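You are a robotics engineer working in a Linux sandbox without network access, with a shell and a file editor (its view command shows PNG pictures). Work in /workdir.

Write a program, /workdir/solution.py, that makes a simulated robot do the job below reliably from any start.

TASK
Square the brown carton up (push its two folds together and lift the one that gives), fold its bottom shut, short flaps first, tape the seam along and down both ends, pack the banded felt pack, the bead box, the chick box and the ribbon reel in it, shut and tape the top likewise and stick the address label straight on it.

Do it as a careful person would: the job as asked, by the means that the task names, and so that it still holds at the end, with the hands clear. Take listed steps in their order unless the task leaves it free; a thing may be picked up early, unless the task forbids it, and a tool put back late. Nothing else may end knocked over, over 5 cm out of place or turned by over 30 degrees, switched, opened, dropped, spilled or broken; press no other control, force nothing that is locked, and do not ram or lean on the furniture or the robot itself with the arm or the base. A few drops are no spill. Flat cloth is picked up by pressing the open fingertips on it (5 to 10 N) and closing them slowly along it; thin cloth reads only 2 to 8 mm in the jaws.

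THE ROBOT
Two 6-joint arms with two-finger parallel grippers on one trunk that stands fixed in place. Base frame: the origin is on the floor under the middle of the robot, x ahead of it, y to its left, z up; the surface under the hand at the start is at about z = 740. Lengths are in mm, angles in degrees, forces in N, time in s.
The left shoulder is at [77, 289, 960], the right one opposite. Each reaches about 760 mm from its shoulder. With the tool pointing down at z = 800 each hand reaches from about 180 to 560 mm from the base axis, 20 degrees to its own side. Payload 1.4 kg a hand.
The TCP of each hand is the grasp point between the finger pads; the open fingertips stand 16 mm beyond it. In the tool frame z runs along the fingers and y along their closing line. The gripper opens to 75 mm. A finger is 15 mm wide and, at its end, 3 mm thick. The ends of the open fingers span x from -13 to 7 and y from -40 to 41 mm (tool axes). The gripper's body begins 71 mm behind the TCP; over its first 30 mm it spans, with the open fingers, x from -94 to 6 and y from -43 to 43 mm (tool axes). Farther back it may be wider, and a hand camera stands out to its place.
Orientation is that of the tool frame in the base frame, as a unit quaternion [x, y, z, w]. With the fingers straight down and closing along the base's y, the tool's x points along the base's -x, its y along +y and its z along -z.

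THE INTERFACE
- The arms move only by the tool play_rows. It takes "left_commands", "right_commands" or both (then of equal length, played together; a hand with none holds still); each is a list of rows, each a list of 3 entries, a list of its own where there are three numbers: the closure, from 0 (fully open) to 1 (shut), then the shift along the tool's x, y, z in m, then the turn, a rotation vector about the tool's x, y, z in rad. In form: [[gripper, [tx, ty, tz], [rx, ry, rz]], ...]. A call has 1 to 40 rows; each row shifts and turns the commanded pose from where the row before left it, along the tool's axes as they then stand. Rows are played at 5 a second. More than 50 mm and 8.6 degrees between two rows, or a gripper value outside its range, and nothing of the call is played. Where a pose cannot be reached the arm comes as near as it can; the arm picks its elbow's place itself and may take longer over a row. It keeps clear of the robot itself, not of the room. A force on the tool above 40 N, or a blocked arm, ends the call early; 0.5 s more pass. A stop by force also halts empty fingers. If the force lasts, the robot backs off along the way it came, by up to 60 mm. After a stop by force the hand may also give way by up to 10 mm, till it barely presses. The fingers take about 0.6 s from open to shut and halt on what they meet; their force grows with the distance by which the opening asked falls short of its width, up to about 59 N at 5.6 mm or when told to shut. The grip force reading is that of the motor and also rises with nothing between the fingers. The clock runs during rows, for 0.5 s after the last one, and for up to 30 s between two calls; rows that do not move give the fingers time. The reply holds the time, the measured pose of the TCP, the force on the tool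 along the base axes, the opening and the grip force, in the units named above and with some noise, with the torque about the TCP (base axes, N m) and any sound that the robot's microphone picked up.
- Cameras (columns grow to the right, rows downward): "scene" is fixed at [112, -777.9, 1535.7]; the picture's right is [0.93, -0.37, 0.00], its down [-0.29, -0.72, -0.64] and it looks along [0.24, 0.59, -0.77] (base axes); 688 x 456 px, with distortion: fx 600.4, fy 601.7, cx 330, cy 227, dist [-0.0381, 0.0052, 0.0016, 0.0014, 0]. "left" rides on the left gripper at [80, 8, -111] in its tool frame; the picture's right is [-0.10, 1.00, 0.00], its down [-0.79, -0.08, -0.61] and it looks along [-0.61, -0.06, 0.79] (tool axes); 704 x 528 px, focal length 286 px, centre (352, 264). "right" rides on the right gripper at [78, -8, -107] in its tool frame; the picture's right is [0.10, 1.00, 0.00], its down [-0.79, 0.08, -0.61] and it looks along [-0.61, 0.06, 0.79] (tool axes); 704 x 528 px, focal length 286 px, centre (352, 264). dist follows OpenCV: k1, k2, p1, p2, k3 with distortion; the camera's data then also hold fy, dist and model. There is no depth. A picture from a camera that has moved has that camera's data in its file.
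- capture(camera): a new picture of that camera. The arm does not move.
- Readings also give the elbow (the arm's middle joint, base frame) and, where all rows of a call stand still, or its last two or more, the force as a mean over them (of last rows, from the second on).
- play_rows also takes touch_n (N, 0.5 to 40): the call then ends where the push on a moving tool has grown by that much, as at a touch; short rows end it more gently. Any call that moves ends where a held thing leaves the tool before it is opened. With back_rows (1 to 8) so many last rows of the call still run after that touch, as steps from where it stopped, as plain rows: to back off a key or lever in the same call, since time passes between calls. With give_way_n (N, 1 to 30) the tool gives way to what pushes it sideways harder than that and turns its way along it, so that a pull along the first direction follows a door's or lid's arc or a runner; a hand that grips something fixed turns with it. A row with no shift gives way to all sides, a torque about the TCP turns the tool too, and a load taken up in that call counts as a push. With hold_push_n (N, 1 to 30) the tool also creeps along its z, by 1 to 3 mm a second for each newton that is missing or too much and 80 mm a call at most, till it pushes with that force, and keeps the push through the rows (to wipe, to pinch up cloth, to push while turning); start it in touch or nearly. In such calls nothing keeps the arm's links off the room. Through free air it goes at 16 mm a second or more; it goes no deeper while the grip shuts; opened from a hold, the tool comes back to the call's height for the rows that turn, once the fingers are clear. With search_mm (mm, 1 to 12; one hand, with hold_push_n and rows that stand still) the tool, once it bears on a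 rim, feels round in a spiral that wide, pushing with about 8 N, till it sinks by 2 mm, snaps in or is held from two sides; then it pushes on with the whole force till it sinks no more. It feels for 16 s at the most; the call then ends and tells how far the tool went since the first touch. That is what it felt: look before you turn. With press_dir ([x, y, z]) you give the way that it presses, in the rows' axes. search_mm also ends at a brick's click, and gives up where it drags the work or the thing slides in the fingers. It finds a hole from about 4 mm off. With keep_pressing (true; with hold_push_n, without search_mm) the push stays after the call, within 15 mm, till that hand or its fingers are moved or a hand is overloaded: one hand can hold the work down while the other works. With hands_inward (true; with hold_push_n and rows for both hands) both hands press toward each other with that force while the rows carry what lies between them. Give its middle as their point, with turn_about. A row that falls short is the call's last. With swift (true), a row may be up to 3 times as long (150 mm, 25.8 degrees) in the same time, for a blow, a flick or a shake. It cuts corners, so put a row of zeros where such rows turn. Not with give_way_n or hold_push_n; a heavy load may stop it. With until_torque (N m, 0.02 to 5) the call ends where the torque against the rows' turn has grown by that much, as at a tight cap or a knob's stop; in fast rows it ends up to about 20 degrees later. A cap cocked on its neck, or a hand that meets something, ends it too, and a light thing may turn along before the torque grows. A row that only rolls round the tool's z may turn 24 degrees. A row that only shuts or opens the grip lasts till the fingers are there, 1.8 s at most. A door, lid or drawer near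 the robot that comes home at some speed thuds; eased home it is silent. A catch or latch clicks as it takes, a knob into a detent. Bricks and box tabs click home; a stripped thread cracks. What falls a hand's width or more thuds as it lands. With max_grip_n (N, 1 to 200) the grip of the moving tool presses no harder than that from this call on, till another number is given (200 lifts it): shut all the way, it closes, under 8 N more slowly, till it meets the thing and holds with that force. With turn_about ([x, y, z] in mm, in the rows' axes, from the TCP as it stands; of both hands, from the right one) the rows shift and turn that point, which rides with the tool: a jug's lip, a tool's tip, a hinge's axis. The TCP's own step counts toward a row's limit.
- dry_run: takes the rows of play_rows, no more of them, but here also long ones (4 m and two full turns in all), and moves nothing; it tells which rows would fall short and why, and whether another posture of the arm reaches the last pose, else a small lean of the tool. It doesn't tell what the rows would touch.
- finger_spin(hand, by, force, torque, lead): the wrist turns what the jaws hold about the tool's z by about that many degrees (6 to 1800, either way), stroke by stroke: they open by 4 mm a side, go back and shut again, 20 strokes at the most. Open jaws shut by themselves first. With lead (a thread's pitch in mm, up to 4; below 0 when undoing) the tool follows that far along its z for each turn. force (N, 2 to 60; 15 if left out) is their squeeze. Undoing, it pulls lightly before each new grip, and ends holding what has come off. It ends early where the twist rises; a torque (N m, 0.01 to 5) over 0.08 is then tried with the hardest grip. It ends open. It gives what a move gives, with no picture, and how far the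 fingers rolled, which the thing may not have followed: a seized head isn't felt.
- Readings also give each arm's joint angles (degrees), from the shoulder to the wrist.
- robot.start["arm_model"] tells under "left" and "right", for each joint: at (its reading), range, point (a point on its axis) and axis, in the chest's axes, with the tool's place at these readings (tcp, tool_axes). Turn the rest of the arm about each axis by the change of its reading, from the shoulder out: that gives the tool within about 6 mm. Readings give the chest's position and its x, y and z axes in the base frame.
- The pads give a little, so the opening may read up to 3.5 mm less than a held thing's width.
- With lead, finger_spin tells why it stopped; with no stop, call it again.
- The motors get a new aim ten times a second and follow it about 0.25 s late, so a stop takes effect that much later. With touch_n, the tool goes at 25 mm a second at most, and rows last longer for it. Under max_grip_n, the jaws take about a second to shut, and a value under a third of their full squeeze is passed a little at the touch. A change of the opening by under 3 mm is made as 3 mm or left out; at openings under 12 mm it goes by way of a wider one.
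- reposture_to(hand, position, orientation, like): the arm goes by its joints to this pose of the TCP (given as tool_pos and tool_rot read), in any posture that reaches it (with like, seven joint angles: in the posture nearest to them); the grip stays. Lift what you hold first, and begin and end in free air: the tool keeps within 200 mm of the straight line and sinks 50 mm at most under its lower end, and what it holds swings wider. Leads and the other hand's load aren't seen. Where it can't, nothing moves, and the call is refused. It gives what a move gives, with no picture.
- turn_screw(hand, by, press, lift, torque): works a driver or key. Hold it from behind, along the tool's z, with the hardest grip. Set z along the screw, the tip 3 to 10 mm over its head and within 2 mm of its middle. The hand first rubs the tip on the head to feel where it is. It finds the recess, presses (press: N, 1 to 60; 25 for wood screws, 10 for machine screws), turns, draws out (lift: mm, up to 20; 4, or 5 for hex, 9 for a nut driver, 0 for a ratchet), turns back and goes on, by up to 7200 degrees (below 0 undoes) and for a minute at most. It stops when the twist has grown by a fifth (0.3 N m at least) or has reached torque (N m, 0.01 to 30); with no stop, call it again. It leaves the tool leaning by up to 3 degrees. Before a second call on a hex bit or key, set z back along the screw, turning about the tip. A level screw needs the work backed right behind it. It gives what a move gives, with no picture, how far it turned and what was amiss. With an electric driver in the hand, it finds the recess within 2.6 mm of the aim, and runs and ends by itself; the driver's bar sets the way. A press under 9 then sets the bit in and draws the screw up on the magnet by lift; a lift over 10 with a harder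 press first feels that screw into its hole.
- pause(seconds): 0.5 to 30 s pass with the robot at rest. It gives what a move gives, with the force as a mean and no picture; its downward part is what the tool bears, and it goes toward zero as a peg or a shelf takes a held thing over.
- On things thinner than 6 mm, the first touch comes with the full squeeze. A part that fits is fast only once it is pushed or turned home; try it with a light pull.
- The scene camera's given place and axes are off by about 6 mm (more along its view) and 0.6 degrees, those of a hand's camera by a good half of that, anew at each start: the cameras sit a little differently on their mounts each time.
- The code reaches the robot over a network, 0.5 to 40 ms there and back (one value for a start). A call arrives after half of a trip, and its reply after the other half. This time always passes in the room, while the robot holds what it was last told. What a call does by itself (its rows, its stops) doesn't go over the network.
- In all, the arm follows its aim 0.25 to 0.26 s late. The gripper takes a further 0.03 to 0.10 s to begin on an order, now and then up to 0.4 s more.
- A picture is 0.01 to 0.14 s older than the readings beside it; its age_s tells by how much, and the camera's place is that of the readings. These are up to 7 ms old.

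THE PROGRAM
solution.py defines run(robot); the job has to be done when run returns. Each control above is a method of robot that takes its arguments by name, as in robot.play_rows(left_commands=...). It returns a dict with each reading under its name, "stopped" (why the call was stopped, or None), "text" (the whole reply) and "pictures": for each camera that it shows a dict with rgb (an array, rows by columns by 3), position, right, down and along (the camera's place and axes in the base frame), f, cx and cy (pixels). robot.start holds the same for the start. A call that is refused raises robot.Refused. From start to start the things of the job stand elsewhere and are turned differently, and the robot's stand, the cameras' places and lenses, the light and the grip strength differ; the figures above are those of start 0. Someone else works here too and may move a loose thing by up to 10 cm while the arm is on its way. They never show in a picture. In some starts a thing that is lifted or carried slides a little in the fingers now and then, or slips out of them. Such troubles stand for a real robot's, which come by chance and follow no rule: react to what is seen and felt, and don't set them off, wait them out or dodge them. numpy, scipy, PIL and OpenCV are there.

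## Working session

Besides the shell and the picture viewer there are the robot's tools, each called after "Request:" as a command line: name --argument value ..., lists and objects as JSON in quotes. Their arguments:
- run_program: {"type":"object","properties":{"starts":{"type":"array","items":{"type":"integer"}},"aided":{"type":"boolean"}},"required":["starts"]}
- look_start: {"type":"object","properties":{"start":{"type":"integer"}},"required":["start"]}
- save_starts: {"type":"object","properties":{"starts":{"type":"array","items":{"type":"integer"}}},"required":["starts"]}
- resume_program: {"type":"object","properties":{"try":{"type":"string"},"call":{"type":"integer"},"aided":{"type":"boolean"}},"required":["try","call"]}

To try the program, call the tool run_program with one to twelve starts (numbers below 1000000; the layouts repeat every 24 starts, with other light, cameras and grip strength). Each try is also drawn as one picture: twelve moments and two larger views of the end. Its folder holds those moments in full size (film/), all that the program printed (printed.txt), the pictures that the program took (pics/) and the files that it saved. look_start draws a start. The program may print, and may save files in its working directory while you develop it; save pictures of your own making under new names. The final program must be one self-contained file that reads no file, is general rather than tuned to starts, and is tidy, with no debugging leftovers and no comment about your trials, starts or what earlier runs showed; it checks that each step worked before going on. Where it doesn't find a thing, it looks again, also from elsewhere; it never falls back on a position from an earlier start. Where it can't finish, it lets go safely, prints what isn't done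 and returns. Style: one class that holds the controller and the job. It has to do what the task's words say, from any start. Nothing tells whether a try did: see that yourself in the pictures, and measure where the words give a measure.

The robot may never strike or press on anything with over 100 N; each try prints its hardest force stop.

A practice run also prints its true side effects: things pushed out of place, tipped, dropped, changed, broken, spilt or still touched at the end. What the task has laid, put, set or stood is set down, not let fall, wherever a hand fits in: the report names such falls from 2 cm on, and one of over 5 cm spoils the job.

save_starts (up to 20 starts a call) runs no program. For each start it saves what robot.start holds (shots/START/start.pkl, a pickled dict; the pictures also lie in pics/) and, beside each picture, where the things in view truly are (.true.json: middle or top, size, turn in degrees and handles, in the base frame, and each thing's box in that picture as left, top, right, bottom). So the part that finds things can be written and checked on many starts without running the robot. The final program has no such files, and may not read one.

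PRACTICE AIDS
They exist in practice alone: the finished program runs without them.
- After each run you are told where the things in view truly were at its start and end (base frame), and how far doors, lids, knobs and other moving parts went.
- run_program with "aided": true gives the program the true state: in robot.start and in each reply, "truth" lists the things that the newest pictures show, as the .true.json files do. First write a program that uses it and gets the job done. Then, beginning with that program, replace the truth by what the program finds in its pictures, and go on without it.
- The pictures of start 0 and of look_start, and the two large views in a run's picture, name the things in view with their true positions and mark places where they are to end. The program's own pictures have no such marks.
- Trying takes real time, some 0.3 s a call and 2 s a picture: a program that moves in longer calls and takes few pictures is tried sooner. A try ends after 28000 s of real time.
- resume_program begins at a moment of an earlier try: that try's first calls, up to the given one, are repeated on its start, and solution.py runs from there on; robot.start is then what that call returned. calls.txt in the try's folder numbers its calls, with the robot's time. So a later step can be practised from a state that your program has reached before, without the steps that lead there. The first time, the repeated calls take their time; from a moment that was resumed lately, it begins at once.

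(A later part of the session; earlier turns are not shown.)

```bash
cd /workdir; cat > tp.py <<'E'
"tp.py RUN START first last : roller and left tip, call by call"
import sys; sys.path.insert(0,'/workdir')
from x3 import *
r,k,a,b=map(int,sys.argv[1:5])
for c in range(a,b+1):
    try: st=load_state(r,c,k)
    except Exception as e: continue
    g=Dev(None,None,at=1); g.__dict__.update(st)
    if c==a: C,B=g.box; B=B*A(-1,-1,1)
    p,R=g.pose('right',None,g.gun_in_hand[0]); G=B.T@R@g.gun_in_hand[1]
    l=g.pose('left',None,TIP)[0]; rd=g.reading
    print(c,'%.0f'%rd['t'],'roller',f0(B.T@(p-C)),'tau%.0f'%arctan(G[0,0],-G[2,0]),'lean%.0f'%arctan(G[1,0],-G[2,0]),'F',f0(B.T@g.push('right',g.gun_in_hand[0])),'m%.0f'%margin(g.aim['right']),'L',f0(B.T@(l-C)),f0(B.T@g.push('left',TIP)),'w%.1f'%rd['right_grip_width'],rd.get('heard') or '',(rd.get('stopped') or '')[:40])
E
python3 tp.py 105 21 175 208
```

```text
175 374 roller [-122 0 -2] tau-2 lean0 F [2 -0 5] m34 L [9 -2 42] [0 -0 -14] w21.8  
176 375 roller [-121 -0 -3] tau-2 lean-0 F [4 0 5] m33 L [9 -2 42] [0 -0 -14] w21.8 rip 
177 376 roller [-119 -0 -4] tau-2 lean-0 F [5 0 5] m31 L [9 -2 42] [0 -0 -14] w21.8  
178 377 roller [-120 3 7] tau-2 lean1 F [5 0 6] m32 L [9 -2 42] [0 -0 -14] w21.8 rip 
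179 379 roller [-121 1 28] tau-2 lean0 F [4 1 7] m32 L [9 -2 42] [0 -0 -14] w21.8 rip 
180 380 roller [-116 -4 51] tau-2 lean-1 F [3 1 5] m33 L [9 -2 42] [0 -0 -14] w21.8  
181 381 roller [-116 -3 54] tau-2 lean-1 F [1 1 4] m35 L [9 -2 42] [0 -0 -14] w21.8  
182 382 roller [-113 3 57] tau-0 lean1 F [-0 -0 4] m37 L [9 -2 42] [0 -0 -14] w21.8  
183 383 roller [-115 3 57] tau-1 lean1 F [-1 1 5] m38 L [9 -2 42] [0 -0 -14] w21.8  
184 384 roller [-105 1 60] tau-2 lean0 F [-1 1 6] m39 L [9 -2 42] [0 -0 -14] w21.8  
185 385 roller [-104 2 62] tau-2 lean0 F [-1 -0 5] m39 L [9 -2 42] [0 -0 -14] w21.8  
186 386 roller [-101 2 57] tau-2 lean1 F [-0 1 3] m40 L [9 -2 42] [0 -0 -14] w21.8  
187 388 roller [-100 2 56] tau-2 lean0 F [-0 -0 -1] m41 L [9 -1 42] [1 -0 -14] w21.8 rip 
188 389 roller [-97 1 55] tau-3 lean0 F [0 -1 -3] m42 L [9 -1 42] [0 -0 -14] w21.8  
189 390 roller [-89 -2 55] tau-4 lean0 F [1 -0 -5] m43 L [9 -1 42] [0 -0 -14] w21.8  
190 393 roller [-88 -2 55] tau-4 lean-0 F [1 0 -5] m43 L [56 -0 100] [1 -0 1] w21.8  
191 397 roller [-88 -2 55] tau-4 lean-0 F [1 0 -5] m43 L [353 -354 164] [1 1 1] w21.8  
192 399 roller [-52 -2 56] tau-11 lean-0 F [1 1 -4] m52 L [353 -354 164] [1 1 2] w21.8 rip 
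193 401 roller [-27 -1 56] tau-21 lean-0 F [1 2 -3] m49 L [353 -354 164] [1 1 2] w21.8 rip, rip 
194 403 roller [4 -1 56] tau-31 lean0 F [2 3 -2] m42 L [353 -354 164] [1 1 2] w21.8 rip 
195 405 roller [33 1 56] tau-42 lean0 F [3 3 -2] m36 L [353 -354 164] [1 1 2] w21.8 rip 
196 407 roller [64 1 57] tau-50 lean0 F [4 3 -2] m34 L [354 -354 164] [1 1 2] w21.8 rip 
197 408 roller [86 1 57] tau-52 lean-0 F [6 4 -1] m36 L [354 -354 164] [1 1 2] w21.8 rip 
198 411 roller [86 1 57] tau-52 lean-0 F [6 4 -2] m36 L [3 -58 93] [0 1 -0] w21.8  
199 415 roller [86 1 57] tau-52 lean-0 F [5 4 -2] m36 L [7 -57 40] [0 -0 -13] w21.8  
200 416 roller [94 1 57] tau-52 lean-0 F [7 5 -0] m37 L [7 -57 40] [0 -0 -13] w21.8  
201 417 roller [99 2 58] tau-53 lean-0 F [7 6 2] m38 L [7 -57 40] [0 -0 -13] w21.8 rip 
202 419 roller [109 6 59] tau-53 lean1 F [6 5 5] m40 L [7 -57 40] [0 -0 -13] w21.8  
203 420 roller [109 9 59] tau-55 lean3 F [5 5 4] m40 L [7 -57 40] [0 -0 -13] w21.8  
204 421 roller [94 17 58] tau-57 lean6 F [4 3 2] m38 L [7 -57 40] [0 -0 -13] w21.8  
205 422 roller [68 34 59] tau-61 lean15 F [5 4 1] m36 L [7 -57 40] [0 -0 -13] w21.8 rip 
206 424 roller [68 35 59] tau-61 lean16 F [5 4 1] m36 L [11 -58 82] [1 -2 2] w21.8  
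207 428 roller [76 57 240] tau-61 lean17 F [8 6 8] m37 L [11 -58 82] [1 -2 2] w21.8 snap 
208 437 roller [-389 313 -47] tau-87 lean-88 F [1 1 3] m18 L [11 -58 83] [1 -2 2] w21.8  
```

```bash
cd /workdir; grep -E "snap|step 6|step 17" runs/105_start17/log.txt runs/105_start23/log.txt runs/105_start22/log.txt runs/105_start18/log.txt| cut -c1-100; python3 tp.py 105 21 374 394 | cut -c1-110
```

```text
runs/105_start17/log.txt:169 346.8 == step 6 fold the bottom's long flaps cpu 3
runs/105_start17/log.txt:  !! 227  {'heard': 'snap'}
runs/105_start17/log.txt:445 838.9 == step 17 fold the top's long flaps cpu 4
runs/105_start17/log.txt:  !! 469  {'heard': 'snap, rip'}
runs/105_start17/log.txt:  !! 499  {'heard': 'rip, snap, rip'}
runs/105_start17/log.txt:  !! 501  {'heard': 'snap'}
runs/105_start23/log.txt:167 346.0 == step 6 fold the bottom's long flaps cpu 3
runs/105_start23/log.txt:  !! 225  {'heard': 'snap'}
runs/105_start23/log.txt:  !! 324  {'heard': 'snap'}
runs/105_start23/log.txt:510 978.6 == step 17 fold the top's long flaps cpu 3
runs/105_start23/log.txt:  !! 534  {'heard': 'snap, rip'}
runs/105_start23/log.txt:  !! 564  {'heard': 'rip, snap, rip'}
runs/105_start23/log.txt:  !! 566  {'heard': 'snap'}
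runs/105_start22/log.txt:181 363.3 == step 6 fold the bottom's long flaps cpu 3
runs/105_start22/log.txt:  !! 237  {'heard': 'snap'}
runs/105_start22/log.txt:450 868.4 == step 17 fold the top's long flaps cpu 4
runs/105_start22/log.txt:  !! 474  {'heard': 'snap, rip'}
runs/105_start22/log.txt:  !! 503  {'heard': 'snap, rip'}
runs/105_start22/log.txt:  !! 504  {'heard': 'snap, rip'}
runs/105_start22/log.txt:  !! 506  {'heard': 'snap'}
runs/105_start22/log.txt:  !! 543  {'heard': 'snap, rip'}
runs/105_start22/log.txt:  !! 555  {'heard': 'snap'}
runs/105_start18/log.txt:175 365.1 == step 6 fold the bottom's long flaps cpu 4
runs/105_start18/log.txt:  !! 216  {'heard': 'snap, rip'}
runs/105_start18/log.txt:  !! 233  {'heard': 'snap'}
runs/105_start18/log.txt:  !! 302  {'heard': 'snap'}
374 739 roller [-53 -3 57] tau-11 lean-0 F [1 1 -4] m52 L [357 -353 164] [0 1 0] w21.8 rip 
375 741 roller [-27 0 56] tau-22 lean0 F [1 2 -4] m49 L [357 -353 164] [0 1 0] w21.8 rip, rip 
376 743 roller [-0 1 56] tau-32 lean1 F [3 3 -3] m41 L [357 -353 164] [0 1 0] w21.8 rip 
377 745 roller [31 2 57] tau-42 lean1 F [4 3 -3] m36 L [357 -353 164] [0 1 0] w21.8 rip 
378 747 roller [61 2 57] tau-50 lean1 F [6 4 -2] m34 L [357 -353 164] [0 1 0] w21.8 rip 
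379 749 roller [87 3 57] tau-53 lean1 F [6 4 -3] m36 L [357 -353 164] [0 1 0] w21.8 rip 
380 752 roller [87 3 57] tau-53 lean1 F [6 4 -3] m36 L [-3 -60 94] [0 0 -0] w21.8  
381 756 roller [88 3 57] tau-53 lean1 F [6 4 -3] m36 L [8 -58 40] [0 0 -13] w21.8  
382 757 roller [95 2 57] tau-53 lean1 F [6 4 -2] m37 L [8 -58 40] [0 0 -13] w21.8  
383 758 roller [101 2 58] tau-53 lean0 F [5 4 1] m38 L [8 -58 40] [0 0 -13] w21.8 rip 
384 760 roller [112 3 59] tau-53 lean1 F [5 4 4] m40 L [8 -58 40] [0 0 -13] w21.8  
385 760 roller [123 1 49] tau-53 lean1 F [3 4 5] m40 L [8 -58 40] [0 0 -13] w21.8  
386 762 roller [123 5 37] tau-52 lean1 F [-0 2 5] m38 L [8 -58 40] [0 0 -13] w21.8 rip 
387 763 roller [116 5 35] tau-53 lean2 F [-2 2 5] m37 L [4 -59 40] [1 0 -12] w21.8  
388 764 roller [112 2 25] tau-53 lean1 F [-2 2 6] m35 L [2 -59 40] [2 -0 -12] w21.8 rip 
389 765 roller [112 -1 12] tau-52 lean0 F [-2 3 6] m32 L [2 -59 40] [2 -0 -12] w21.8  
390 766 roller [112 -1 -3] tau-52 lean-0 F [-2 3 6] m30 L [2 -59 40] [2 -0 -12] w21.8 rip 
391 768 roller [113 2 -8] tau-45 lean1 F [0 4 7] m32 L [2 -59 40] [2 -0 -12] w21.8  
392 769 roller [113 1 -8] tau-38 lean0 F [-1 5 9] m33 L [2 -59 40] [2 -0 -12] w21.8 snap 
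393 771 roller [115 7 -5] tau-41 lean2 F [3 5 9] m34 L [2 -59 40] [2 -0 -12] w21.8  
394 772 roller [144 5 41] tau-42 lean2 F [5 6 9] m44 L [2 -59 40] [2 -0 -12] w21.8  
```

```bash
cd /workdir; python3 tp.py 105 22 494 508 | cut -c1-120; echo; python3 tp.py 105 22 541 558 | cut -c1-130; sed -n '/step 17/,$p' runs/105_start22/log.txt | grep -v "fit " | cut -c1-160 | tail -12
```

```text
494 945 roller [93 -3 64] tau-51 lean-1 F [5 3 -0] m27 L [0 -55 94] [0 0 0] w21.8  
495 949 roller [94 -3 64] tau-51 lean-1 F [5 3 -0] m27 L [5 -56 43] [0 0 -13] w21.9  
496 950 roller [102 -3 64] tau-52 lean-2 F [5 4 0] m28 L [5 -56 43] [0 0 -13] w21.9  
497 951 roller [106 -2 66] tau-52 lean-1 F [5 5 2] m29 L [5 -56 43] [0 0 -13] w21.9  
498 952 roller [118 7 57] tau-52 lean1 F [5 5 7] m32 L [6 -56 43] [0 0 -13] w21.9  
499 953 roller [123 11 48] tau-53 lean2 F [4 3 8] m32 L [6 -56 43] [0 0 -13] w21.9  
500 954 roller [118 4 54] tau-54 lean2 F [2 2 6] m31 L [6 -56 43] [0 0 -13] w21.9  
501 955 roller [115 2 55] tau-54 lean1 F [-1 2 4] m29 L [5 -56 43] [0 0 -13] w21.9  
502 957 roller [116 -14 54] tau-53 lean-4 F [-3 1 -0] m27 L [5 -56 43] [0 0 -13] w21.8  
503 958 roller [120 4 6] tau-51 lean0 F [-2 2 4] m26 L [5 -56 43] [0 0 -13] w21.9 snap, rip 
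504 959 roller [120 5 -5] tau-52 lean1 F [-2 2 6] m22 L [5 -56 43] [0 0 -13] w21.9 snap, rip 
505 961 roller [120 5 1] tau-45 lean1 F [-0 2 6] m25 L [5 -56 43] [0 0 -13] w21.9  
506 962 roller [120 2 2] tau-38 lean0 F [-0 2 7] m25 L [5 -56 43] [0 0 -13] w21.9 snap 
507 964 roller [137 -1 2] tau-39 lean-1 F [2 2 7] m26 L [5 -56 43] [0 0 -13] w21.9  
508 966 roller [167 -1 43] tau-40 lean-0 F [3 4 9] m35 L [5 -56 43] [0 0 -13] w21.9  

541 1031 roller [-120 -1 -3] tau-3 lean-0 F [4 0 5] m35 L [18 -2 52] [-7 1 -20] w21.9 rip 
542 1032 roller [-118 -1 -3] tau-3 lean0 F [5 1 6] m34 L [18 -2 52] [-7 1 -20] w21.9  
543 1034 roller [-119 1 10] tau-3 lean0 F [5 1 6] m34 L [18 -2 52] [-7 1 -20] w21.9 snap, rip 
544 1035 roller [-119 0 25] tau-3 lean0 F [5 3 8] m35 L [18 -2 52] [-7 1 -20] w21.9  
545 1036 roller [-120 -1 44] tau-3 lean0 F [4 2 7] m35 L [18 -2 52] [-7 1 -20] w21.9 rip 
546 1038 roller [-116 -2 54] tau-2 lean-0 F [1 2 6] m38 L [18 -2 52] [-7 1 -20] w21.9  
547 1039 roller [-118 3 58] tau-1 lean1 F [-0 1 5] m39 L [18 -2 52] [-7 1 -20] w21.9  
548 1040 roller [-117 1 62] tau-2 lean1 F [-0 1 6] m40 L [18 -2 52] [-7 1 -20] w21.9  
549 1041 roller [-113 -4 68] tau-4 lean-0 F [0 1 5] m41 L [18 -2 52] [-7 1 -20] w21.9  
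550 1042 roller [-112 -4 68] tau-4 lean-0 F [1 1 5] m41 L [18 -2 52] [-7 1 -20] w21.9  
551 1043 roller [-114 2 60] tau-4 lean1 F [2 1 4] m41 L [18 -2 52] [-7 1 -20] w21.9  
552 1045 roller [-113 6 53] tau-5 lean1 F [3 0 2] m41 L [18 -2 52] [-7 1 -20] w21.9  
553 1047 roller [-112 5 48] tau-6 lean1 F [5 0 -1] m42 L [18 -2 52] [-7 1 -20] w21.9  
554 1049 roller [-108 4 47] tau-7 lean1 F [6 -0 -3] m41 L [18 -2 52] [-7 1 -20] w21.9  
555 1052 roller [16 63 -3] tau14 lean13 F [-0 -1 4] m41 L [64 0 110] [1 -0 1] w21.9 snap 
556 1055 roller [16 63 -3] tau14 lean13 F [-0 -1 4] m41 L [395 -340 239] [1 1 2] w21.9  
557 1058 roller [68 78 -13] tau10 lean15 F [-1 -1 5] m43 L [395 -340 239] [1 1 2] w21.9  
558 1058 roller [68 78 -12] tau10 lean15 F [-1 -1 4] m43 L [392 -343 239] [1 1 1] w21.9  
  !! 503  {'heard': 'snap, rip'}
  !! 504  {'heard': 'snap, rip'}
  !! 506  {'heard': 'snap'}
Trouble while trying to tape the top: the tape broke on the seam.
519 993.0 BOX [446 -109 790] az141  bbf:90 btf:78 ftf:90 lbf:90 ltf:92 rtf:91 rw:89
529 1007.9 gun iou 0.981 area 45949 45436 shift [-2.9 -0.5] true [0 -6 -2]
539 1028.2 gun iou 0.914 area 45949 44518 shift [-7.9 -0.1] true [0 11 -5]
  !! 543  {'heard': 'snap, rip'}
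  !! 555  {'heard': 'snap'}
Trouble while trying to tape the top: the tape gun ran off the seam.
605 1136.0 BOX [310 10 790] az125  bbf:90 btf:78 fbf:90 ftf:90 ltf:91 rtf:91 rw:89
FAIL Trouble("the carton can't be found as it should be") [('achieve', 2152), ('recover', 2136), ('locate', 156), ('locate', 1213)]
```

```bash
cd /workdir; python3 tp.py 105 22 468 493 | cut -c1-100 | awk 'NR%2==0'; echo; python3 tp.py 105 17 480 502 | cut -c1-100 | awk 'NR>4'; grep -E "BOX|felt|goods" runs/105_start22/log.txt | tail -6 | cut -c1-200; python3 vw.py 105 22 449 450 462 518 519 2>&1 | tail -1
```

```text
469 904 roller [-133 -1 -5] tau-2 lean0 F [-1 1 6] m39 L [9 -1 45] [-1 1 -15] w21.9  
471 906 roller [-120 0 -2] tau-2 lean0 F [2 0 5] m36 L [9 -1 45] [-1 1 -15] w21.9  
473 908 roller [-116 -0 -3] tau-3 lean0 F [5 1 6] m33 L [9 -1 44] [-1 1 -15] w21.9  
475 911 roller [-118 1 29] tau-3 lean0 F [4 2 7] m34 L [9 -1 44] [-1 1 -15] w21.9 rip 
477 914 roller [-115 -1 53] tau-2 lean-0 F [1 1 6] m37 L [9 -1 44] [-1 1 -15] w21.9  
479 916 roller [-112 0 63] tau-2 lean0 F [-0 2 6] m40 L [9 -1 44] [-1 1 -15] w21.9  
481 918 roller [-99 1 62] tau-2 lean1 F [-1 1 6] m42 L [9 -1 44] [-1 1 -15] w21.9  
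483 920 roller [-98 2 58] tau-3 lean1 F [-0 1 1] m44 L [9 -1 44] [-1 1 -15] w21.9 rip 
485 923 roller [-86 1 56] tau-4 lean0 F [1 1 -4] m46 L [9 -1 44] [-1 0 -15] w21.9 rip 
487 930 roller [-86 -0 57] tau-4 lean0 F [1 1 -4] m46 L [392 -340 239] [1 1 1] w21.9  
489 934 roller [-24 -1 60] tau-22 lean0 F [1 1 -2] m36 L [393 -340 239] [1 1 1] w21.8 rip 
491 938 roller [40 -2 62] tau-41 lean-0 F [3 1 -2] m25 L [393 -340 239] [0 1 1] w21.8 rip 
493 941 roller [93 -3 64] tau-51 lean-1 F [5 4 -0] m27 L [393 -340 239] [0 1 1] w21.8 rip 

484 903 roller [-20 -1 59] tau-21 lean0 F [1 1 -2] m36 L [372 -368 243] [1 1 1] w22.0 rip 
485 906 roller [7 0 58] tau-32 lean1 F [3 2 -1] m28 L [372 -368 243] [1 1 1] w22.0 rip 
486 908 roller [37 1 58] tau-42 lean0 F [3 2 -2] m22 L [372 -368 243] [1 1 1] w22.0 rip 
487 910 roller [67 -2 59] tau-50 lean-0 F [5 3 -0] m21 L [372 -368 243] [1 1 2] w22.0 rip 
488 911 roller [90 1 58] tau-52 lean0 F [5 3 -2] m23 L [372 -368 243] [1 1 1] w22.0 rip 
489 914 roller [90 1 58] tau-52 lean0 F [4 3 -2] m23 L [-0 -59 90] [0 0 0] w22.0  
490 918 roller [91 1 58] tau-52 lean-0 F [5 3 -2] m23 L [6 -56 43] [-0 0 -13] w22.0  
491 919 roller [98 1 58] tau-52 lean0 F [5 3 -1] m24 L [6 -56 43] [-0 0 -13] w22.0 rip 
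492 920 roller [103 1 59] tau-53 lean0 F [5 4 2] m25 L [6 -56 43] [-0 0 -13] w22.0  
493 922 roller [120 2 55] tau-51 lean1 F [4 3 6] m27 L [6 -56 43] [-0 0 -13] w22.0  
494 922 roller [128 2 45] tau-52 lean1 F [4 4 7] m27 L [6 -56 43] [-0 0 -13] w22.0  
495 924 roller [125 2 42] tau-52 lean1 F [0 3 6] m26 L [6 -56 43] [-0 0 -13] w22.0  
496 925 roller [119 3 41] tau-53 lean1 F [-2 2 5] m25 L [3 -56 43] [1 -0 -13] w22.0 rip 
497 926 roller [119 -1 27] tau-52 lean-0 F [-3 2 5] m23 L [3 -56 43] [1 -0 -13] w22.0 rip 
498 927 roller [120 -0 12] tau-52 lean0 F [-2 2 5] m22 L [3 -56 43] [1 -0 -13] w22.0  
499 928 roller [120 -0 -3] tau-52 lean0 F [-2 2 6] m21 L [3 -56 43] [1 -0 -13] w22.0 rip, snap, rip 
500 930 roller [120 1 -3] tau-45 lean1 F [0 4 7] m21 L [3 -56 43] [1 -0 -13] w22.0  
501 932 roller [121 1 -3] tau-38 lean1 F [-1 3 7] m20 L [3 -56 43] [1 -0 -13] w22.0 snap 
502 934 roller [127 7 -6] tau-40 lean2 F [3 3 8] m22 L [3 -56 43] [1 -0 -13] w22.0  
401 758.1 BOX [448 -111 790] az141  bbf:90 btf:1 ftf:-1 ltf:2 rbf:90 rw:89
417 786.1 BOX [448 -110 790] az141  bbf:90 btf:1 ftf:-1 ltf:45 rbf:90 rtf:50 rw:89
432 829.1 BOX [446 -109 790] az140  bbf:90 btf:1 ftf:-1 ltf:92 rbf:90 rtf:91 rw:89
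450 868.4 BOX [446 -110 790] az140  bbf:90 btf:43 fbf:90 ftf:46 ltf:92 rtf:91 rw:89
519 993.0 BOX [446 -109 790] az141  bbf:90 btf:78 ftf:90 lbf:90 ltf:92 rtf:91 rw:89
605 1136.0 BOX [310 10 790] az125  bbf:90 btf:78 fbf:90 ftf:90 ltf:91 rtf:91 rw:89
```

View /workdir/v/o.png

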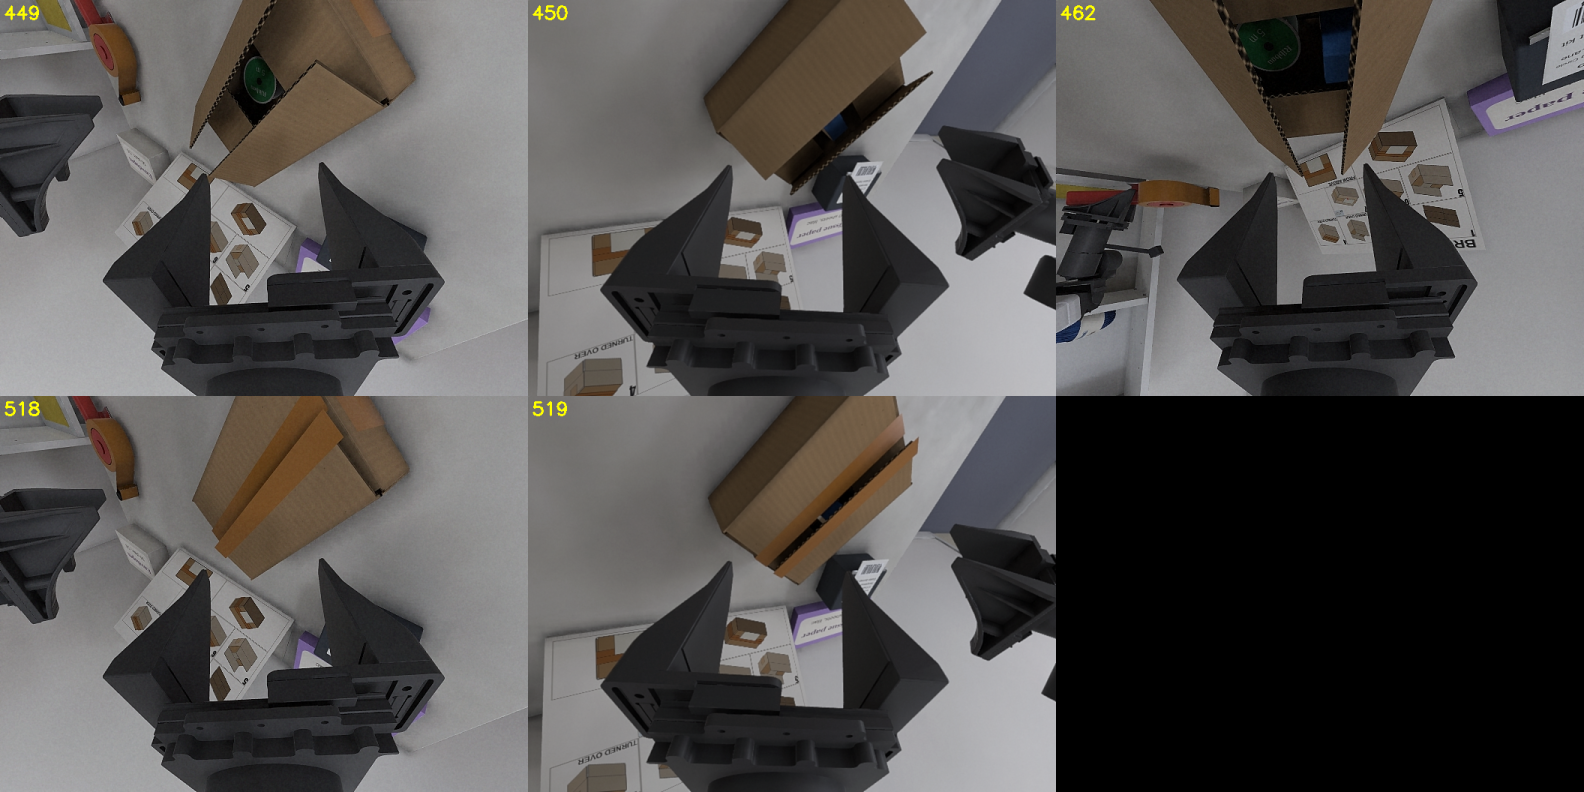

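```bash
cd /workdir; sed -n '/step 3 /,$p' runs/105_start20/log.txt | grep -v " x8 " | cut -c1-150 | head -24; echo; sed -n '/step 1 /,$p' runs/105_start15/log.txt | cut -c1-150 | head -8;  grep survey runs/105_start15/log.txt | cut -c1-400
```

```text
117 240.2 == step 3 stand it bottom up cpu 2
120 246.8    fit carton 2 x1 0.99 [427 -115 -1 1 0 1 -3 0 1 0 1 1] d [1 0 -1]
133 267.8    fit carton 2 x1 0.97 [425 -115 -1 3 51 50 -4 -1 1 -0 2 1] d [-0 1 -1]
133 267.8 BOX [417 -112 864] az140  bbf:-3 btf:1 fbf:-2 lbf:51 rbf:47 rw:87
133 267.8 == step 4 fold the bottom's short flaps cpu 4
136 272.1    fit carton 2 x1 0.95 [425 -114 0 3 48 51 -3 -1 1 -0 2 -0] d [-0 1 0]
148 310.0    fit carton 2 x1 0.97 [422 -117 -1 -1 90 90 -4 -1 2 -0 2 1] d [-4 -2 -1]
148 310.0 BOX [414 -115 864] az139  bbf:-4 fbf:-1 lbf:90 rbf:90 rw:90
148 310.0 == step 5 crease the bottom's short flaps cpu 3
151 317.2    fit carton 2 x1 0.98 [423 -117 1 -1 90 90 -4 -0 2 -0 2 -0] d [1 0 1]
166 353.7    fit carton 2 x1 0.72 [434 -97 -13 -12 90 90 26 46 2 -1 2 1] d [13 20 -13]
166 353.7    fit carton 2 x1 0.60 [426 -103 -1 5 90 90 -5 -5 5 -0 2 1] d [4 14 -1]
166 353.7 BOX [449 -80 864] az141  bbf:26 btf:1 fbf:7 lbf:90 ltf:-1 rbf:89 rw:89
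169 365.2    fit carton 1 x1 0.99 [457 -85 -0 1 90 90 24 10 2 -4 1 -1] d [1 -1 -0]
178 377.5    fit carton 2 x1 0.93 [427 -110 0 1 90 90 22 9 4 -5 -0 0] d [2 5 0]
178 377.5 BOX [419 -104 864] az142  bbf:20 fbf:7 lbf:90 ltf:-1 rbf:89 rw:89
181 381.9    fit carton 2 x1 0.99 [427 -108 0 1 90 90 20 8 4 -5 -0 -1] d [0 2 0]
196 415.1    fit carton 2 x1 0.75 [443 -81 -12 -8 90 90 32 45 4 1 -0 0] d [16 29 -12]
196 415.1    fit carton 2 x1 0.55 [436 -85 -2 4 90 90 26 -9 5 3 -0 0] d [9 25 -2]
196 415.1 BOX [454 -69 864] az140  bbf:33 btf:2 fbf:11 lbf:90 ltf:-1 rbf:89 rw:87
199 421.8    fit carton 1 x1 0.94 [461 -71 -0 1 90 90 33 11 2 -4 -0 -1] d [-1 1 -0]
208 434.0    fit carton 2 x1 0.94 [426 -113 0 2 90 90 35 12 2 -3 1 -1] d [1 2 0]
208 434.0 BOX [418 -111 864] az141  bbf:33 fbf:11 lbf:90 ltf:-1 rbf:89 rw:87
211 438.3    fit carton 2 x1 0.98 [426 -114 -0 2 90 90 33 12 2 -3 1 -1] d [0 -1 -0]

 49  83.5 == step 1 turn the tape gun to the hand cpu 1
 51  89.6    fit chick box 1 x1 0.96 [579 -131 174] d [1 -1 0]
 65 106.9    fit chick box 1 x1 0.97 [579 -131 174] d [0 -0 0]
 79 123.7    fit chick box 1 x1 0.97 [580 -130 174] d [0 0 0]
 93 139.9    fit chick box 1 x1 0.97 [579 -129 174] d [-0 1 -0]
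107 156.1    fit chick box 1 x1 0.97 [580 -129 174] d [0 1 -0]
Trouble while trying to move the chick box out of the way: there is no room for the chick box.
124 178.1    fit carton 2 x1 0.96 [510 -320 -102] d [-0 0 -1]
 38  56.2 survey flat 0.98 [510 -320 -101]; gun 0.98 [684 -735 4]; feeder 0.74 [685 39 -103]; ribbon 0.93 [366 145 13]; felt 0.98 [526 61 161]; bead 0.78 [434 -50 188]; chick 0.83 [578 -130 174];
```

```bash
cd /workdir; cat > tq.py <<'E'
"tq.py RUN START first last : both tips in the carton's frame, call by call"
import sys; sys.path.insert(0,'/workdir')
from x3 import *
r,k,a,b=map(int,sys.argv[1:5])
for c in range(a,b+1):
    try: st=load_state(r,c,k)
    except Exception as e: continue
    g=Dev(None,None,at=1); g.__dict__.update(st)
    if c==a: C,B=g.box
    rd=g.reading
    print(c,'%.0f'%rd['t'],*['%s %s F%s z%s m%.0f'%(h[0],f0(B.T@(g.pose(h,None,TIP)[0]-C)),f0(B.T@g.push(h,TIP)),f1(B.T@g.pose(h)[1][:,2]),margin(g.aim[h])) for h in SIDE],rd.get('heard') or '',(rd.get('stopped') or '')[:40])
E
python3 tq.py 105 20 151 163; echo; python3 tq.py 105 19 140 150
```

```text
151 317 l [-0 106 97] F[-0 0 0] z[0.3 -0.3 -0.9] m16 r [-4 -110 98] F[0 0 -0] z[-0.3 0.4 -0.9] m26  
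152 319 l [1 94 100] F[-1 0 1] z[0.3 -0.3 -0.9] m16 r [0 -91 105] F[0 -0 -0] z[-0.3 0.4 -0.9] m26  
153 320 l [0 82 102] F[-1 -1 1] z[0.3 -0.3 -0.9] m17 r [0 -79 106] F[0 2 -0] z[-0.3 0.4 -0.9] m28  
154 321 l [-2 72 104] F[-1 -3 1] z[0.3 -0.3 -0.9] m16 r [-1 -71 106] F[1 3 -0] z[-0.3 0.4 -0.9] m30  
155 323 l [-1 66 106] F[-1 -5 -0] z[0.3 -0.3 -0.9] m15 r [1 -64 105] F[-0 5 -2] z[-0.2 0.3 -0.9] m31  
156 325 l [-1 58 104] F[-0 -5 -1] z[0.3 -0.3 -0.9] m14 r [2 -53 102] F[-1 6 -3] z[-0.2 0.3 -0.9] m32  
157 327 l [2 37 112] F[-0 -5 -4] z[0.4 -0.3 -0.9] m17 r [-1 -43 98] F[-1 6 -4] z[-0.2 0.4 -0.9] m33  
158 328 l [-7 15 93] F[1 -2 -3] z[0.3 -0.3 -0.9] m21 r [5 -19 88] F[-0 1 -1] z[-0.2 0.4 -0.9] m34  
159 330 l [-3 23 90] F[2 -2 -6] z[0.3 -0.3 -0.9] m25 r [2 -26 74] F[-0 -0 -0] z[-0.2 0.4 -0.9] m32  
160 331 l [-1 34 77] F[4 -4 -10] z[0.3 -0.3 -0.9] m26 r [-2 -32 61] F[-0 -0 -1] z[-0.3 0.3 -0.9] m33  
161 332 l [4 38 65] F[5 -5 -12] z[0.4 -0.3 -0.9] m26 r [-3 -35 48] F[0 -0 -0] z[-0.3 0.3 -0.9] m35  
162 348 l [4 38 65] F[5 -5 -12] z[0.4 -0.3 -0.9] m26 r [-3 -36 47] F[0 -0 0] z[-0.3 0.3 -0.9] m35  
163 351 l [1 73 112] F[-1 0 2] z[0.3 -0.3 -0.9] m14 r [1 -67 117] F[0 -1 1] z[-0.1 0.4 -0.9] m34  

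140 286 l [1 93 106] F[0 -0 -0] z[0.3 -0.3 -0.9] m12 r [-1 -91 106] F[-0 1 -1] z[-0.1 0.4 -0.9] m38  
141 287 l [-1 81 107] F[1 -2 -1] z[0.3 -0.3 -0.9] m14 r [1 -78 107] F[-0 2 -1] z[-0.1 0.4 -0.9] m40  
142 289 l [-2 71 106] F[0 -4 -1] z[0.3 -0.3 -0.9] m14 r [0 -70 106] F[-0 4 -1] z[-0.0 0.4 -0.9] m41  
143 290 l [-2 66 105] F[0 -5 -2] z[0.3 -0.3 -0.9] m15 r [1 -62 105] F[-1 6 -3] z[-0.0 0.4 -0.9] m43  
144 291 l [-0 59 103] F[1 -6 -3] z[0.3 -0.3 -0.9] m16 r [1 -52 101] F[-1 6 -4] z[-0.0 0.4 -0.9] m43  
145 292 l [1 46 97] F[1 -6 -3] z[0.3 -0.3 -0.9] m15 r [1 -41 95] F[-1 5 -4] z[-0.0 0.4 -0.9] m45  
146 293 l [1 39 92] F[2 -6 -4] z[0.3 -0.3 -0.9] m14 r [0 -32 86] F[-1 4 -4] z[-0.1 0.6 -0.8] m57  
147 294 l [1 25 75] F[0 -4 -4] z[0.3 -0.3 -0.9] m13 r [-0 -28 82] F[-1 5 -6] z[-0.1 0.6 -0.8] m55  
148 296 l [0 22 69] F[0 -3 -5] z[0.3 -0.3 -0.9] m13 r [-0 -22 69] F[-1 4 -7] z[-0.1 0.6 -0.8] m53  
149 297 l [1 21 63] F[1 -2 -7] z[0.3 -0.3 -0.9] m13 r [1 -21 58] F[-1 0 -7] z[-0.1 0.6 -0.8] m51  
150 312 l [1 20 62] F[1 -2 -7] z[0.3 -0.3 -0.9] m13 r [1 -21 57] F[-1 0 -7] z[-0.1 0.6 -0.8] m51  
```

```bash
cd /workdir; sed -n '/step 10 /,$p' runs/105_start18/log.txt | grep -v " x8 " | cut -c1-150 | head -14; cat > /tmp/a.py <<'E'
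import sys; sys.path.insert(0,'/workdir')
from x3 import *
for c in range(369,381):
    try: st=load_state(105,c,18)
    except Exception: continue
    g=Dev(None,None,at=1); g.__dict__.update(st); print(c,'%.1f'%g.reading['t'],f0(g.pose('left')[0]),f1(g.pose('left')[1][:,2]),g.reading['left_grip_width'],g.reading['left_grip_force'],g.reading.get('heard'),g.held['left'] and g.held['left'][0])
g=Dev(None,None,at=(105,397,18)); print({k:f0(v) for k,v in g.places.items()}, g.T['bead box'])
explain(g)
for h in SIDE: g.plan_pick(h,'bead box',g.places['bead box'],MOST_LEAN)
E
python3 /tmp/a.py | cut -c1-420
```

```text
368 723.6 == step 10 pack the felt pack cpu 4
371 729.0    fit bead box 1 x1 0.96 [216 246 273] d [1 -1 0]
  !! 378 stopped in row 5 (left hand): the held thing left the tool; the commanded pose is now the measured one {}
Trouble while trying to pack the bead box: the bead box has slipped out of the fingers.
383 747.6    fit bead box 2 x1 0.87 [197 165 281] d [-19 -81 9]
386 754.4    fit carton 2 x1 0.91 [413 -268 -0 -2 6 1 5 7 90 90 90 90] d [1 2 -0]
386 754.4 BOX [412 -274 790] az168  bbf:90 ftf:1 ltf:1 rbf:90 rw:88
389 761.8 inside bead box False
389 761.8 felt [4 34 20] 181; bead [-297 386 14] 113; chick [-213 284 17] 56; ribbon [-196 445 12] 129;
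Trouble while trying to pack the bead box: the hands find no way to the bead box.
394 767.3    fit carton 2 x1 0.91 [412 -268 0 -2 8 1 4 6 90 90 90 90] d [-0 -1 0]
394 767.3 BOX [412 -274 790] az168  bbf:90 ftf:1 ltf:1 rbf:90 rw:88
397 774.7 inside bead box False
397 774.7 felt [4 34 20] 181; bead [-297 386 14] 113; chick [-213 284 17] 56; ribbon [-196 445 12] 129;
369 725.2 [342 406 1046] [0.5 0.2 -0.9] 67.3 0.1 None None
370 729.0 [224 246 845] [-0.2 -0.0 -1.0] 67.3 0.1 None None
371 729.0 [224 246 845] [-0.2 -0.0 -1.0] 67.3 0.1 None None
372 729.9 [223 244 843] [-0.2 -0.0 -1.0] 67.3 0.0 None None
373 731.0 [224 243 806] [-0.2 -0.0 -1.0] 67.3 0.0 None None
374 732.3 [222 241 766] [-0.2 -0.0 -1.0] 67.3 0.1 None None
375 733.1 [217 244 764] [-0.2 -0.0 -1.0] 67.3 0.0 None None
376 735.4 [217 243 764] [-0.2 -0.0 -1.0] 47.0 16.7 None None
377 737.0 [222 240 844] [-0.2 -0.0 -1.0] 47.0 17.1 None bead box
379 740.6 [317 140 876] [-0.1 -0.0 -1.0] 0.0 4.3 None None
380 741.4 [317 140 877] [-0.1 -0.0 -1.0] 0.0 4.7 None None
{'flat carton': '[371 -175 -88]', 'gun': '[525 -546 45]', 'feeder': '[540 96 -104]', 'ribbon reel': '[307 205 3]', 'felt pack': '[402 -39 30]', 'bead box': '[197 165 281]', 'chick box': '[259 52 45]'} {'name': 'bead box', 'centre': [201.0, 165.0, 754.0], 'size': [70.0, 45.0, 28.0], 'yaw': 101.0, 'tilt': 180, 'foot_top_z': [740.0, 768.0]}
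 no way left
   knot 0 reach 292 free 16 apart 16 rigid 16 margin 44 gap 6 arms 339 [54 4 131 44 91 -26]
   knot 1 reach 269 free 0 apart 0 rigid 0 margin 47 gap -0 arms -99 [57 18 128 41 94 -24]
   knot 2 reach 251 free 0 apart 0 rigid 0 margin 49 gap -5 arms -99 [51 29 126 36 86 -30]
 no way right
   knot 0 reach 117 free 24 apart 24 rigid 24 margin 71 gap 9 arms 229 [77 28 102 12 88 -22]
   knot 1 reach 120 free 2 apart 2 rigid 2 margin 71 gap 2 arms 235 [77 35 102 6 88 -22]
   knot 2 reach 126 free 0 apart 0 rigid 0 margin 71 gap -9 arms -99 [72 42 104 -6 73 -25]
```

```bash
cd /workdir; cat > solution.py <<'E'
import sys; sys.path.insert(0,'/workdir')
from x3 import *
@guarded
def run(robot):
    g=Dev(robot,None,at=(105,450,22)); old=g.roll
    def roll(lane,along,height,tilt,*a,**k):
        m=old(lane,along,height,tilt,*a,**k); c,B=lane['box']; p=g.pose('right',None,g.gun_in_hand[0])[0]
        h=g.reading['heard']
        if height>55 or along>120: g.snap('scene')
        g.say('%4d %3d %3d'%(along,height,tilt),'at',f0(B.T@(p-c)),'F',f1(lane['force']),'sh',f0(lane['shift']),h or '',' '.join('%s:%.1f'%(''.join(w[0] for w in n.split()[2:]),t['now']) for n,t in sorted(g.T.items()) if n in g.fresh and 'top flap' in n)); return m
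    g.roll=roll
    g.take_gun(); g.tape()
E
./fk.sh 2>&1 | tail -3 | cut -c1-200; cat ed.py
```

```text
527 955.1  125  -2 -37 at [87 3 21] F [-1.5 2.0 -0.6] sh [0 0 0]  btf:43.3 ftf:46.1 ltf:91.5 rtf:91.0
529 957.0  130   0 -40 at [131 -16 19] F [0.2 0.6 -2.0] sh [0 0 0]  btf:43.3 ftf:46.1 ltf:91.5 rtf:91.0
531 958.5  165  40 -40 at [167 -13 58] F [0.0 0.4 -2.0] sh [0 0 0]  btf:43.3 ftf:46.1 ltf:91.5 rtf:91.0
def sub(f,*pairs):
    f='/workdir/src/'+[n for n in sorted(__import__('os').listdir('/workdir/src')) if n.startswith(str(f))][0] if isinstance(f,int) else f
    s=open(f).read()
    for a,b in zip(pairs[::2],pairs[1::2]):
        assert a in s,(f,a); s=s.replace(a,b)
    open(f,'w').write(s)
def cut(f,a,b,new):
    f='/workdir/src/'+[n for n in sorted(__import__('os').listdir('/workdir/src')) if n.startswith(str(f))][0] if isinstance(f,int) else f
    s=open(f).read(); i=s.index(a); j=s.index(b,i+1) if b else len(s); open(f,'w').write(s[:i]+new+s[j:])
```

Request:
resume_program --try "105_start22" --call 450 --aided true

```text
start 22: the program ran to its end; ended at 973 s after 87 calls; force stops 0; side effects: post gun is still touched; picture: runs/106_start22/film.png
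truly, at the start (base frame, mm): brown carton middle [445.0, -317.0, 742.0], turned -95.0 degrees; banded felt pack middle [603.0, -108.0, 753.0], turned -18.0 degrees; brown carton inside top [403.0, -313.0, 818.0], turned -95.0 degrees; bead box middle [342.0, -93.0, 754.0], turned 87.0 degrees; chick box middle [451.0, 205.0, 757.0], turned -143.0 degrees; ribbon reel middle [458.0, 15.0, 752.0], turned 172.0 degrees; address label middle [617.0, 71.0, 815.0], turned -91.0 degrees; brown carton left bottom flap middle [366.0, -275.0, 748.0], turned to 0.0 degrees (shut 90.0, open 0.0); brown carton front bottom flap middle [359.0, -310.0, 742.0], turned to 0.0 degrees (shut 90.0, open 0.0); brown carton left wall middle [448.0, -282.0, 748.0], turned to 2.0 degrees (shut 90.0, open 0.0); brown carton back bottom flap middle [346.0, -459.0, 751.0], turned to 0.0 degrees (shut 90.0, open 0.0); brown carton left top flap middle [530.0, -289.0, 748.0], turned to 0.0 degrees (shut 90.0, open 0.0); brown carton back wall middle [432.0, -466.0, 751.0], turned to 178.0 degrees (shut 90.0, open 0.0); brown carton front top flap middle [531.0, -324.0, 742.0], turned to 0.0 degrees (shut 90.0, open 0.0); brown carton back top flap middle [518.0, -474.0, 751.0], turned to 0.0 degrees (shut 90.0, open 0.0)
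truly, at the end (base frame, mm): brown carton middle [398.0, -170.0, 790.0], turned 140.0 degrees; banded felt pack middle [474.0, -85.0, 759.0], turned 141.0 degrees; bead box middle [466.0, -86.0, 807.0], turned -131.0 degrees; ribbon reel middle [431.0, -139.0, 794.0], turned -97.0 degrees; address label middle [617.0, 71.0, 815.0], turned -91.0 degrees; red tape gun middle [278.0, 38.0, 967.0], turned -38.0 degrees; brown carton right top flap middle [389.0, -62.0, 834.0], turned to 91.0 degrees (shut 90.0, open 0.0); brown carton right wall middle [360.0, -38.0, 790.0], turned to 88.7 degrees (shut 90.0, open 0.0); brown carton back top flap middle [470.0, -78.0, 845.0], turned to 78.9 degrees (shut 90.0, open 0.0); brown carton front top flap middle [422.0, -140.0, 838.0], turned to 90.2 degrees (shut 90.0, open 0.0); brown carton back wall middle [493.0, -49.0, 790.0], turned to 91.3 degrees (shut 90.0, open 0.0); brown carton back bottom flap middle [469.0, -79.0, 742.0], turned to 89.9 degrees (shut 90.0, open 0.0); brown carton front bottom flap middle [422.0, -140.0, 742.0], turned to 89.9 degrees (shut 90.0, open 0.0); brown carton left top flap middle [502.0, -157.0, 833.0], turned to 91.5 degrees (shut 90.0, open 0.0); brown carton left bottom flap middle [502.0, -157.0, 746.0], turned to 89.5 degrees (shut 90.0, open 0.0); brown carton left wall middle [532.0, -180.0, 790.0], turned to 88.7 degrees (shut 90.0, open 0.0)
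truly, parts that move: brown carton left bottom flap turns from 90 (shut) to 0 (open) degrees: 0 at the start, -0.4 to 147.2 on the way, 89.5 at the end; brown carton front bottom flap turns from 90 (shut) to 0 (open) degrees: 0 at the start, -2.2 to 90.3 on the way, 89.9 at the end; brown carton left wall turns from 90 (shut) to 0 (open) degrees: 2 at the start, 2 to 135 on the way, 88.7 at the end; brown carton back bottom flap turns from 90 (shut) to 0 (open) degrees: 0 at the start, -20.4 to 90.2 on the way, 89.9 at the end; brown carton left top flap turns from 90 (shut) to 0 (open) degrees: 0 at the start, -14.3 to 150.8 on the way, 91.5 at the end; brown carton back wall turns from 90 (shut) to 0 (open) degrees: 178 at the start, 45 to 178 on the way, 91.3 at the end; brown carton front top flap turns from 90 (shut) to 0 (open) degrees: 0 at the start, -2 to 90.4 on the way, 90.2 at the end; brown carton back top flap turns from 90 (shut) to 0 (open) degrees: 0 at the start, 0 to 89.6 on the way, 78.9 at the end
```

```bash
cd /workdir; sed -n '/step 10 /,/step 16/p' runs/105_start22/log.txt | grep -v " x8 " | grep -vE "fit carton" | cut -c1-170 | head -30; for k in 17 21 23; do grep -E " felt \[" runs/105_start$k/log.txt | tail -1; done; sed -n '/^ *-\?[0-9]* *[0-9.]* *-78 /,$p' runs/106_start22/log.txt | cut -c1-130 | head -3
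```

```text
288 569.4 == step 10 pack the felt pack cpu 2
290 574.5    fit bead box 1 x1 0.95 [290 55 -59] d [0 -0 1]
308 602.9 inside bead box True
308 602.9 felt [9 39 20] 181; bead [10 38 47] -0; chick [-60 473 17] -131; ribbon [-16 336 12] 168;
308 602.9 == step 11 pack the bead box cpu 2
311 606.7    fit chick box 1 x1 0.97 [438 210 38] d [0 -1 0]
326 635.3    fit chick box 1 x1 0.96 [399 -41 30] d [-1 -1 0]
344 661.5 inside chick box True
344 661.5 felt [9 39 20] 181; bead [10 38 47] -0; chick [2 -42 25] 1; ribbon [-16 336 12] 168;
344 661.5 == step 12 pack the chick box cpu 2
346 665.1    fit ribbon reel 1 x1 0.86 [458 71 60] d [3 1 0]
Trouble while trying to pack the ribbon reel: the hands find no way to the ribbon reel.
351 677.3 BOX [414 -271 790] az168  bbf:90 btf:1 ltf:2 rbf:90 rw:89
354 684.7 inside ribbon reel False
354 684.7 felt [9 39 20] 181; bead [10 38 47] -0; chick [2 -42 25] 1; ribbon [-16 336 12] 168;
357 692.1    fit ribbon reel 1 x1 0.84 [456 70 61] d [-2 -1 0]
372 719.0    fit ribbon reel 1 x1 0.87 [398 -41 -18] d [-2 -1 2]
390 742.8 inside ribbon reel True
390 742.8 felt [9 39 20] 181; bead [10 38 47] -0; chick [2 -42 25] 1; ribbon [8 -31 54] -57;
390 742.8 == step 13 pack the ribbon reel cpu 10
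390 742.8 == step 14 choose a place for the packed carton cpu 0
401 758.1 BOX [448 -111 790] az141  bbf:90 btf:1 ftf:-1 ltf:2 rbf:90 rw:89
417 786.1 BOX [448 -110 790] az141  bbf:90 btf:1 ftf:-1 ltf:45 rbf:90 rtf:50 rw:89
417 786.1 == step 15 fold the top's short flaps cpu 5
432 829.1 BOX [446 -109 790] az140  bbf:90 btf:1 ftf:-1 ltf:92 rbf:90 rtf:91 rw:89
432 829.1 == step 16 crease the top's short flaps cpu 3
385 709.9 felt [6 37 20] 180; bead [6 38 47] 182; chick [4 -38 25] 180; ribbon [9 -31 54] 155;
533 1011.8 felt [2 33 20] -1; bead [6 36 47] 179; chick [2 -42 25] -2; ribbon [4 -35 54] 81;
450 848.1 felt [8 38 20] -1; bead [4 38 47] 179; chick [7 -38 23] 180; ribbon [5 -34 53] -50;
493 923.3  -78  61  -3 at [-84 1 56] F [1.1 -0.3 -8.9] sh [2 0 -3] rip btf:89.6 ftf:90.4 ltf:91.5 rtf:91.0
  !! 496  {'heard': 'rip, rip'}
497 931.9  -55  61 -12 at [-51 -0 58] F [0.9 -1.1 -9.0] sh [2 0 -1] rip, rip btf:88.1 ftf:90.3 ltf:91.5 rtf:91.0
```

```bash
cd /workdir; for f in runs/09[5-9]_*/log.txt runs/10[0-5]_*/log.txt; do l=$(grep -E " felt \[" $f | tail -1 | cut -c10-); [ -n "$l" ] && echo "$(dirname $f | cut -c6-) $l"; done; sed -n 1,60p src/10_geometry.py | grep -n "def \|^[A-Z]" | cut -c1-150; grep -n "def hand_balls" -A22 src/10_geometry.py
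```

```text
101_start13  felt [7 37 20] 179; bead [4 38 47] -1; chick [5 -41 23] -1; ribbon [5 -34 53] 99;
101_start3 3 felt [4 36 20] -0; bead [8 37 47] 179; chick [2 -39 25] 181; ribbon [9 -32 54] 18;
105_start17  felt [6 37 20] 180; bead [6 38 47] 182; chick [4 -38 25] 180; ribbon [9 -31 54] 155;
105_start18  felt [4 34 20] 181; bead [-297 386 14] 113; chick [-213 284 17] 56; ribbon [-196 445 12] 129;
105_start21 8 felt [2 33 20] -1; bead [6 36 47] 179; chick [2 -42 25] -2; ribbon [4 -35 54] 81;
105_start22  felt [9 39 20] 181; bead [10 38 47] -0; chick [2 -42 25] 1; ribbon [8 -31 54] -57;
105_start23  felt [8 38 20] -1; bead [4 38 47] 179; chick [7 -38 23] 180; ribbon [5 -34 53] -50;
3:Lengths are in mm, angles in degrees and forces in N, all in the base frame.
13:X, Y, Z = np.eye(3)
14:TABLE = 740.0
15:SIDE = {"left": 1, "right": -1}
16:OTHER = {"left": "right", "right": "left"}
19:UPPER_ARM, FOREARM, ELBOW_BEND, WRIST = 264.0, 252.2, 13.76, 73.9
20:WRIST_TO_TCP = np.array([44.0, 0.0, 166.4])
21:LOWEST = np.array([-148.0, -88.0, 31.0, -88.0, 2.0, -118.0])
22:HIGHEST = np.array([173.0, 118.0, 175.0, 88.0, 178.0, 118.0])
23:STIFFNESS = np.array([80.0, 80.0, 80.0, 10.0, 10.0, 10.0])
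24:FLEX = np.array([(0, 0.75, 0, 0, 0, 0), (0, 0.45, 0.95, 0, 0, 0), (0, 0.14, 0.3, 0.5, 0, 0), (0, 0, 0, 0, -0.45, 0),
26:PARKED = np.array([-20.0, -10.0, 100.0, 60.0, 90.0, 0.0])
27:STROKE = 75.0
28:ARMS_APART = 30.0
29:NO_LOAD = np.zeros((0, 4))
30:ATTEMPTS = 5
33:FINGER_ROWS = ((14, -6, 5, 2), (4, -17, 3, 3.5), (-8, -27, 2, 5), (-22, -38, 0, 7), (-37, -56, -3, 10),
35:HAND_BALLS = ([(x, y, -90, 22) for x in (-74, -44, -14) for y in (-25, 25)]
40:HALF_LENGTH, HALF_WIDTH, HALF_HEIGHT, SHORT_CREASE = 110.0, 75.0, 48.0, 44.9
41:CARD, FLAP = 3.5, 76.0
52:def vec(*values):
56:def unit(v):
177:def hand_balls(opening):
178-    """Balls (x, y, z, radius) that fill the hand, in tool axes."""
179-    fingers = [(x, side * (opening / 2 + r), z, r) for z, first, last, r in FINGER_ROWS for side in (1, -1)
180-               for x in np.linspace(first, last, 2 + int((last - first) / (1.5 * r + 9)))]
181-    return np.array(fingers + HAND_BALLS, float)
182-
183-
184-def block_gaps(centres, blocks):
185-    """The distance of each point from the nearest block; a block is (centre, axes, half size)."""
186-    middle, axes, half = (np.array(part, np.float32) for part in zip(*blocks))
187-    columns = axes.transpose(1, 2, 0).reshape(3, -1)
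188-    local = centres.astype(np.float32) @ columns - np.einsum("mi,mij->jm", middle, axes).ravel()
189-    beyond = np.abs(local).reshape(*local.shape[:-1], 3, len(half)) - half.T
190-    outside = np.sqrt((np.maximum(beyond, 0) ** 2).sum(-2))
191-    return (outside + np.minimum(beyond.max(-2), 0)).min(-1)
192-
193-
194-def ball_gaps(balls, others):
195-    """The least distance between two sets of balls, each (centres, radii)."""
196-    (a, radii), (b, other_radii) = balls, others
197-    squares = (a * a).sum(-1)[..., :, None] + (b * b).sum(-1)[..., None, :] - 2 * a @ np.swapaxes(b, -1, -2)
198-    return (np.sqrt(np.maximum(squares, 0)) - radii[:, None] - other_radii).min((-1, -2))
199-
```

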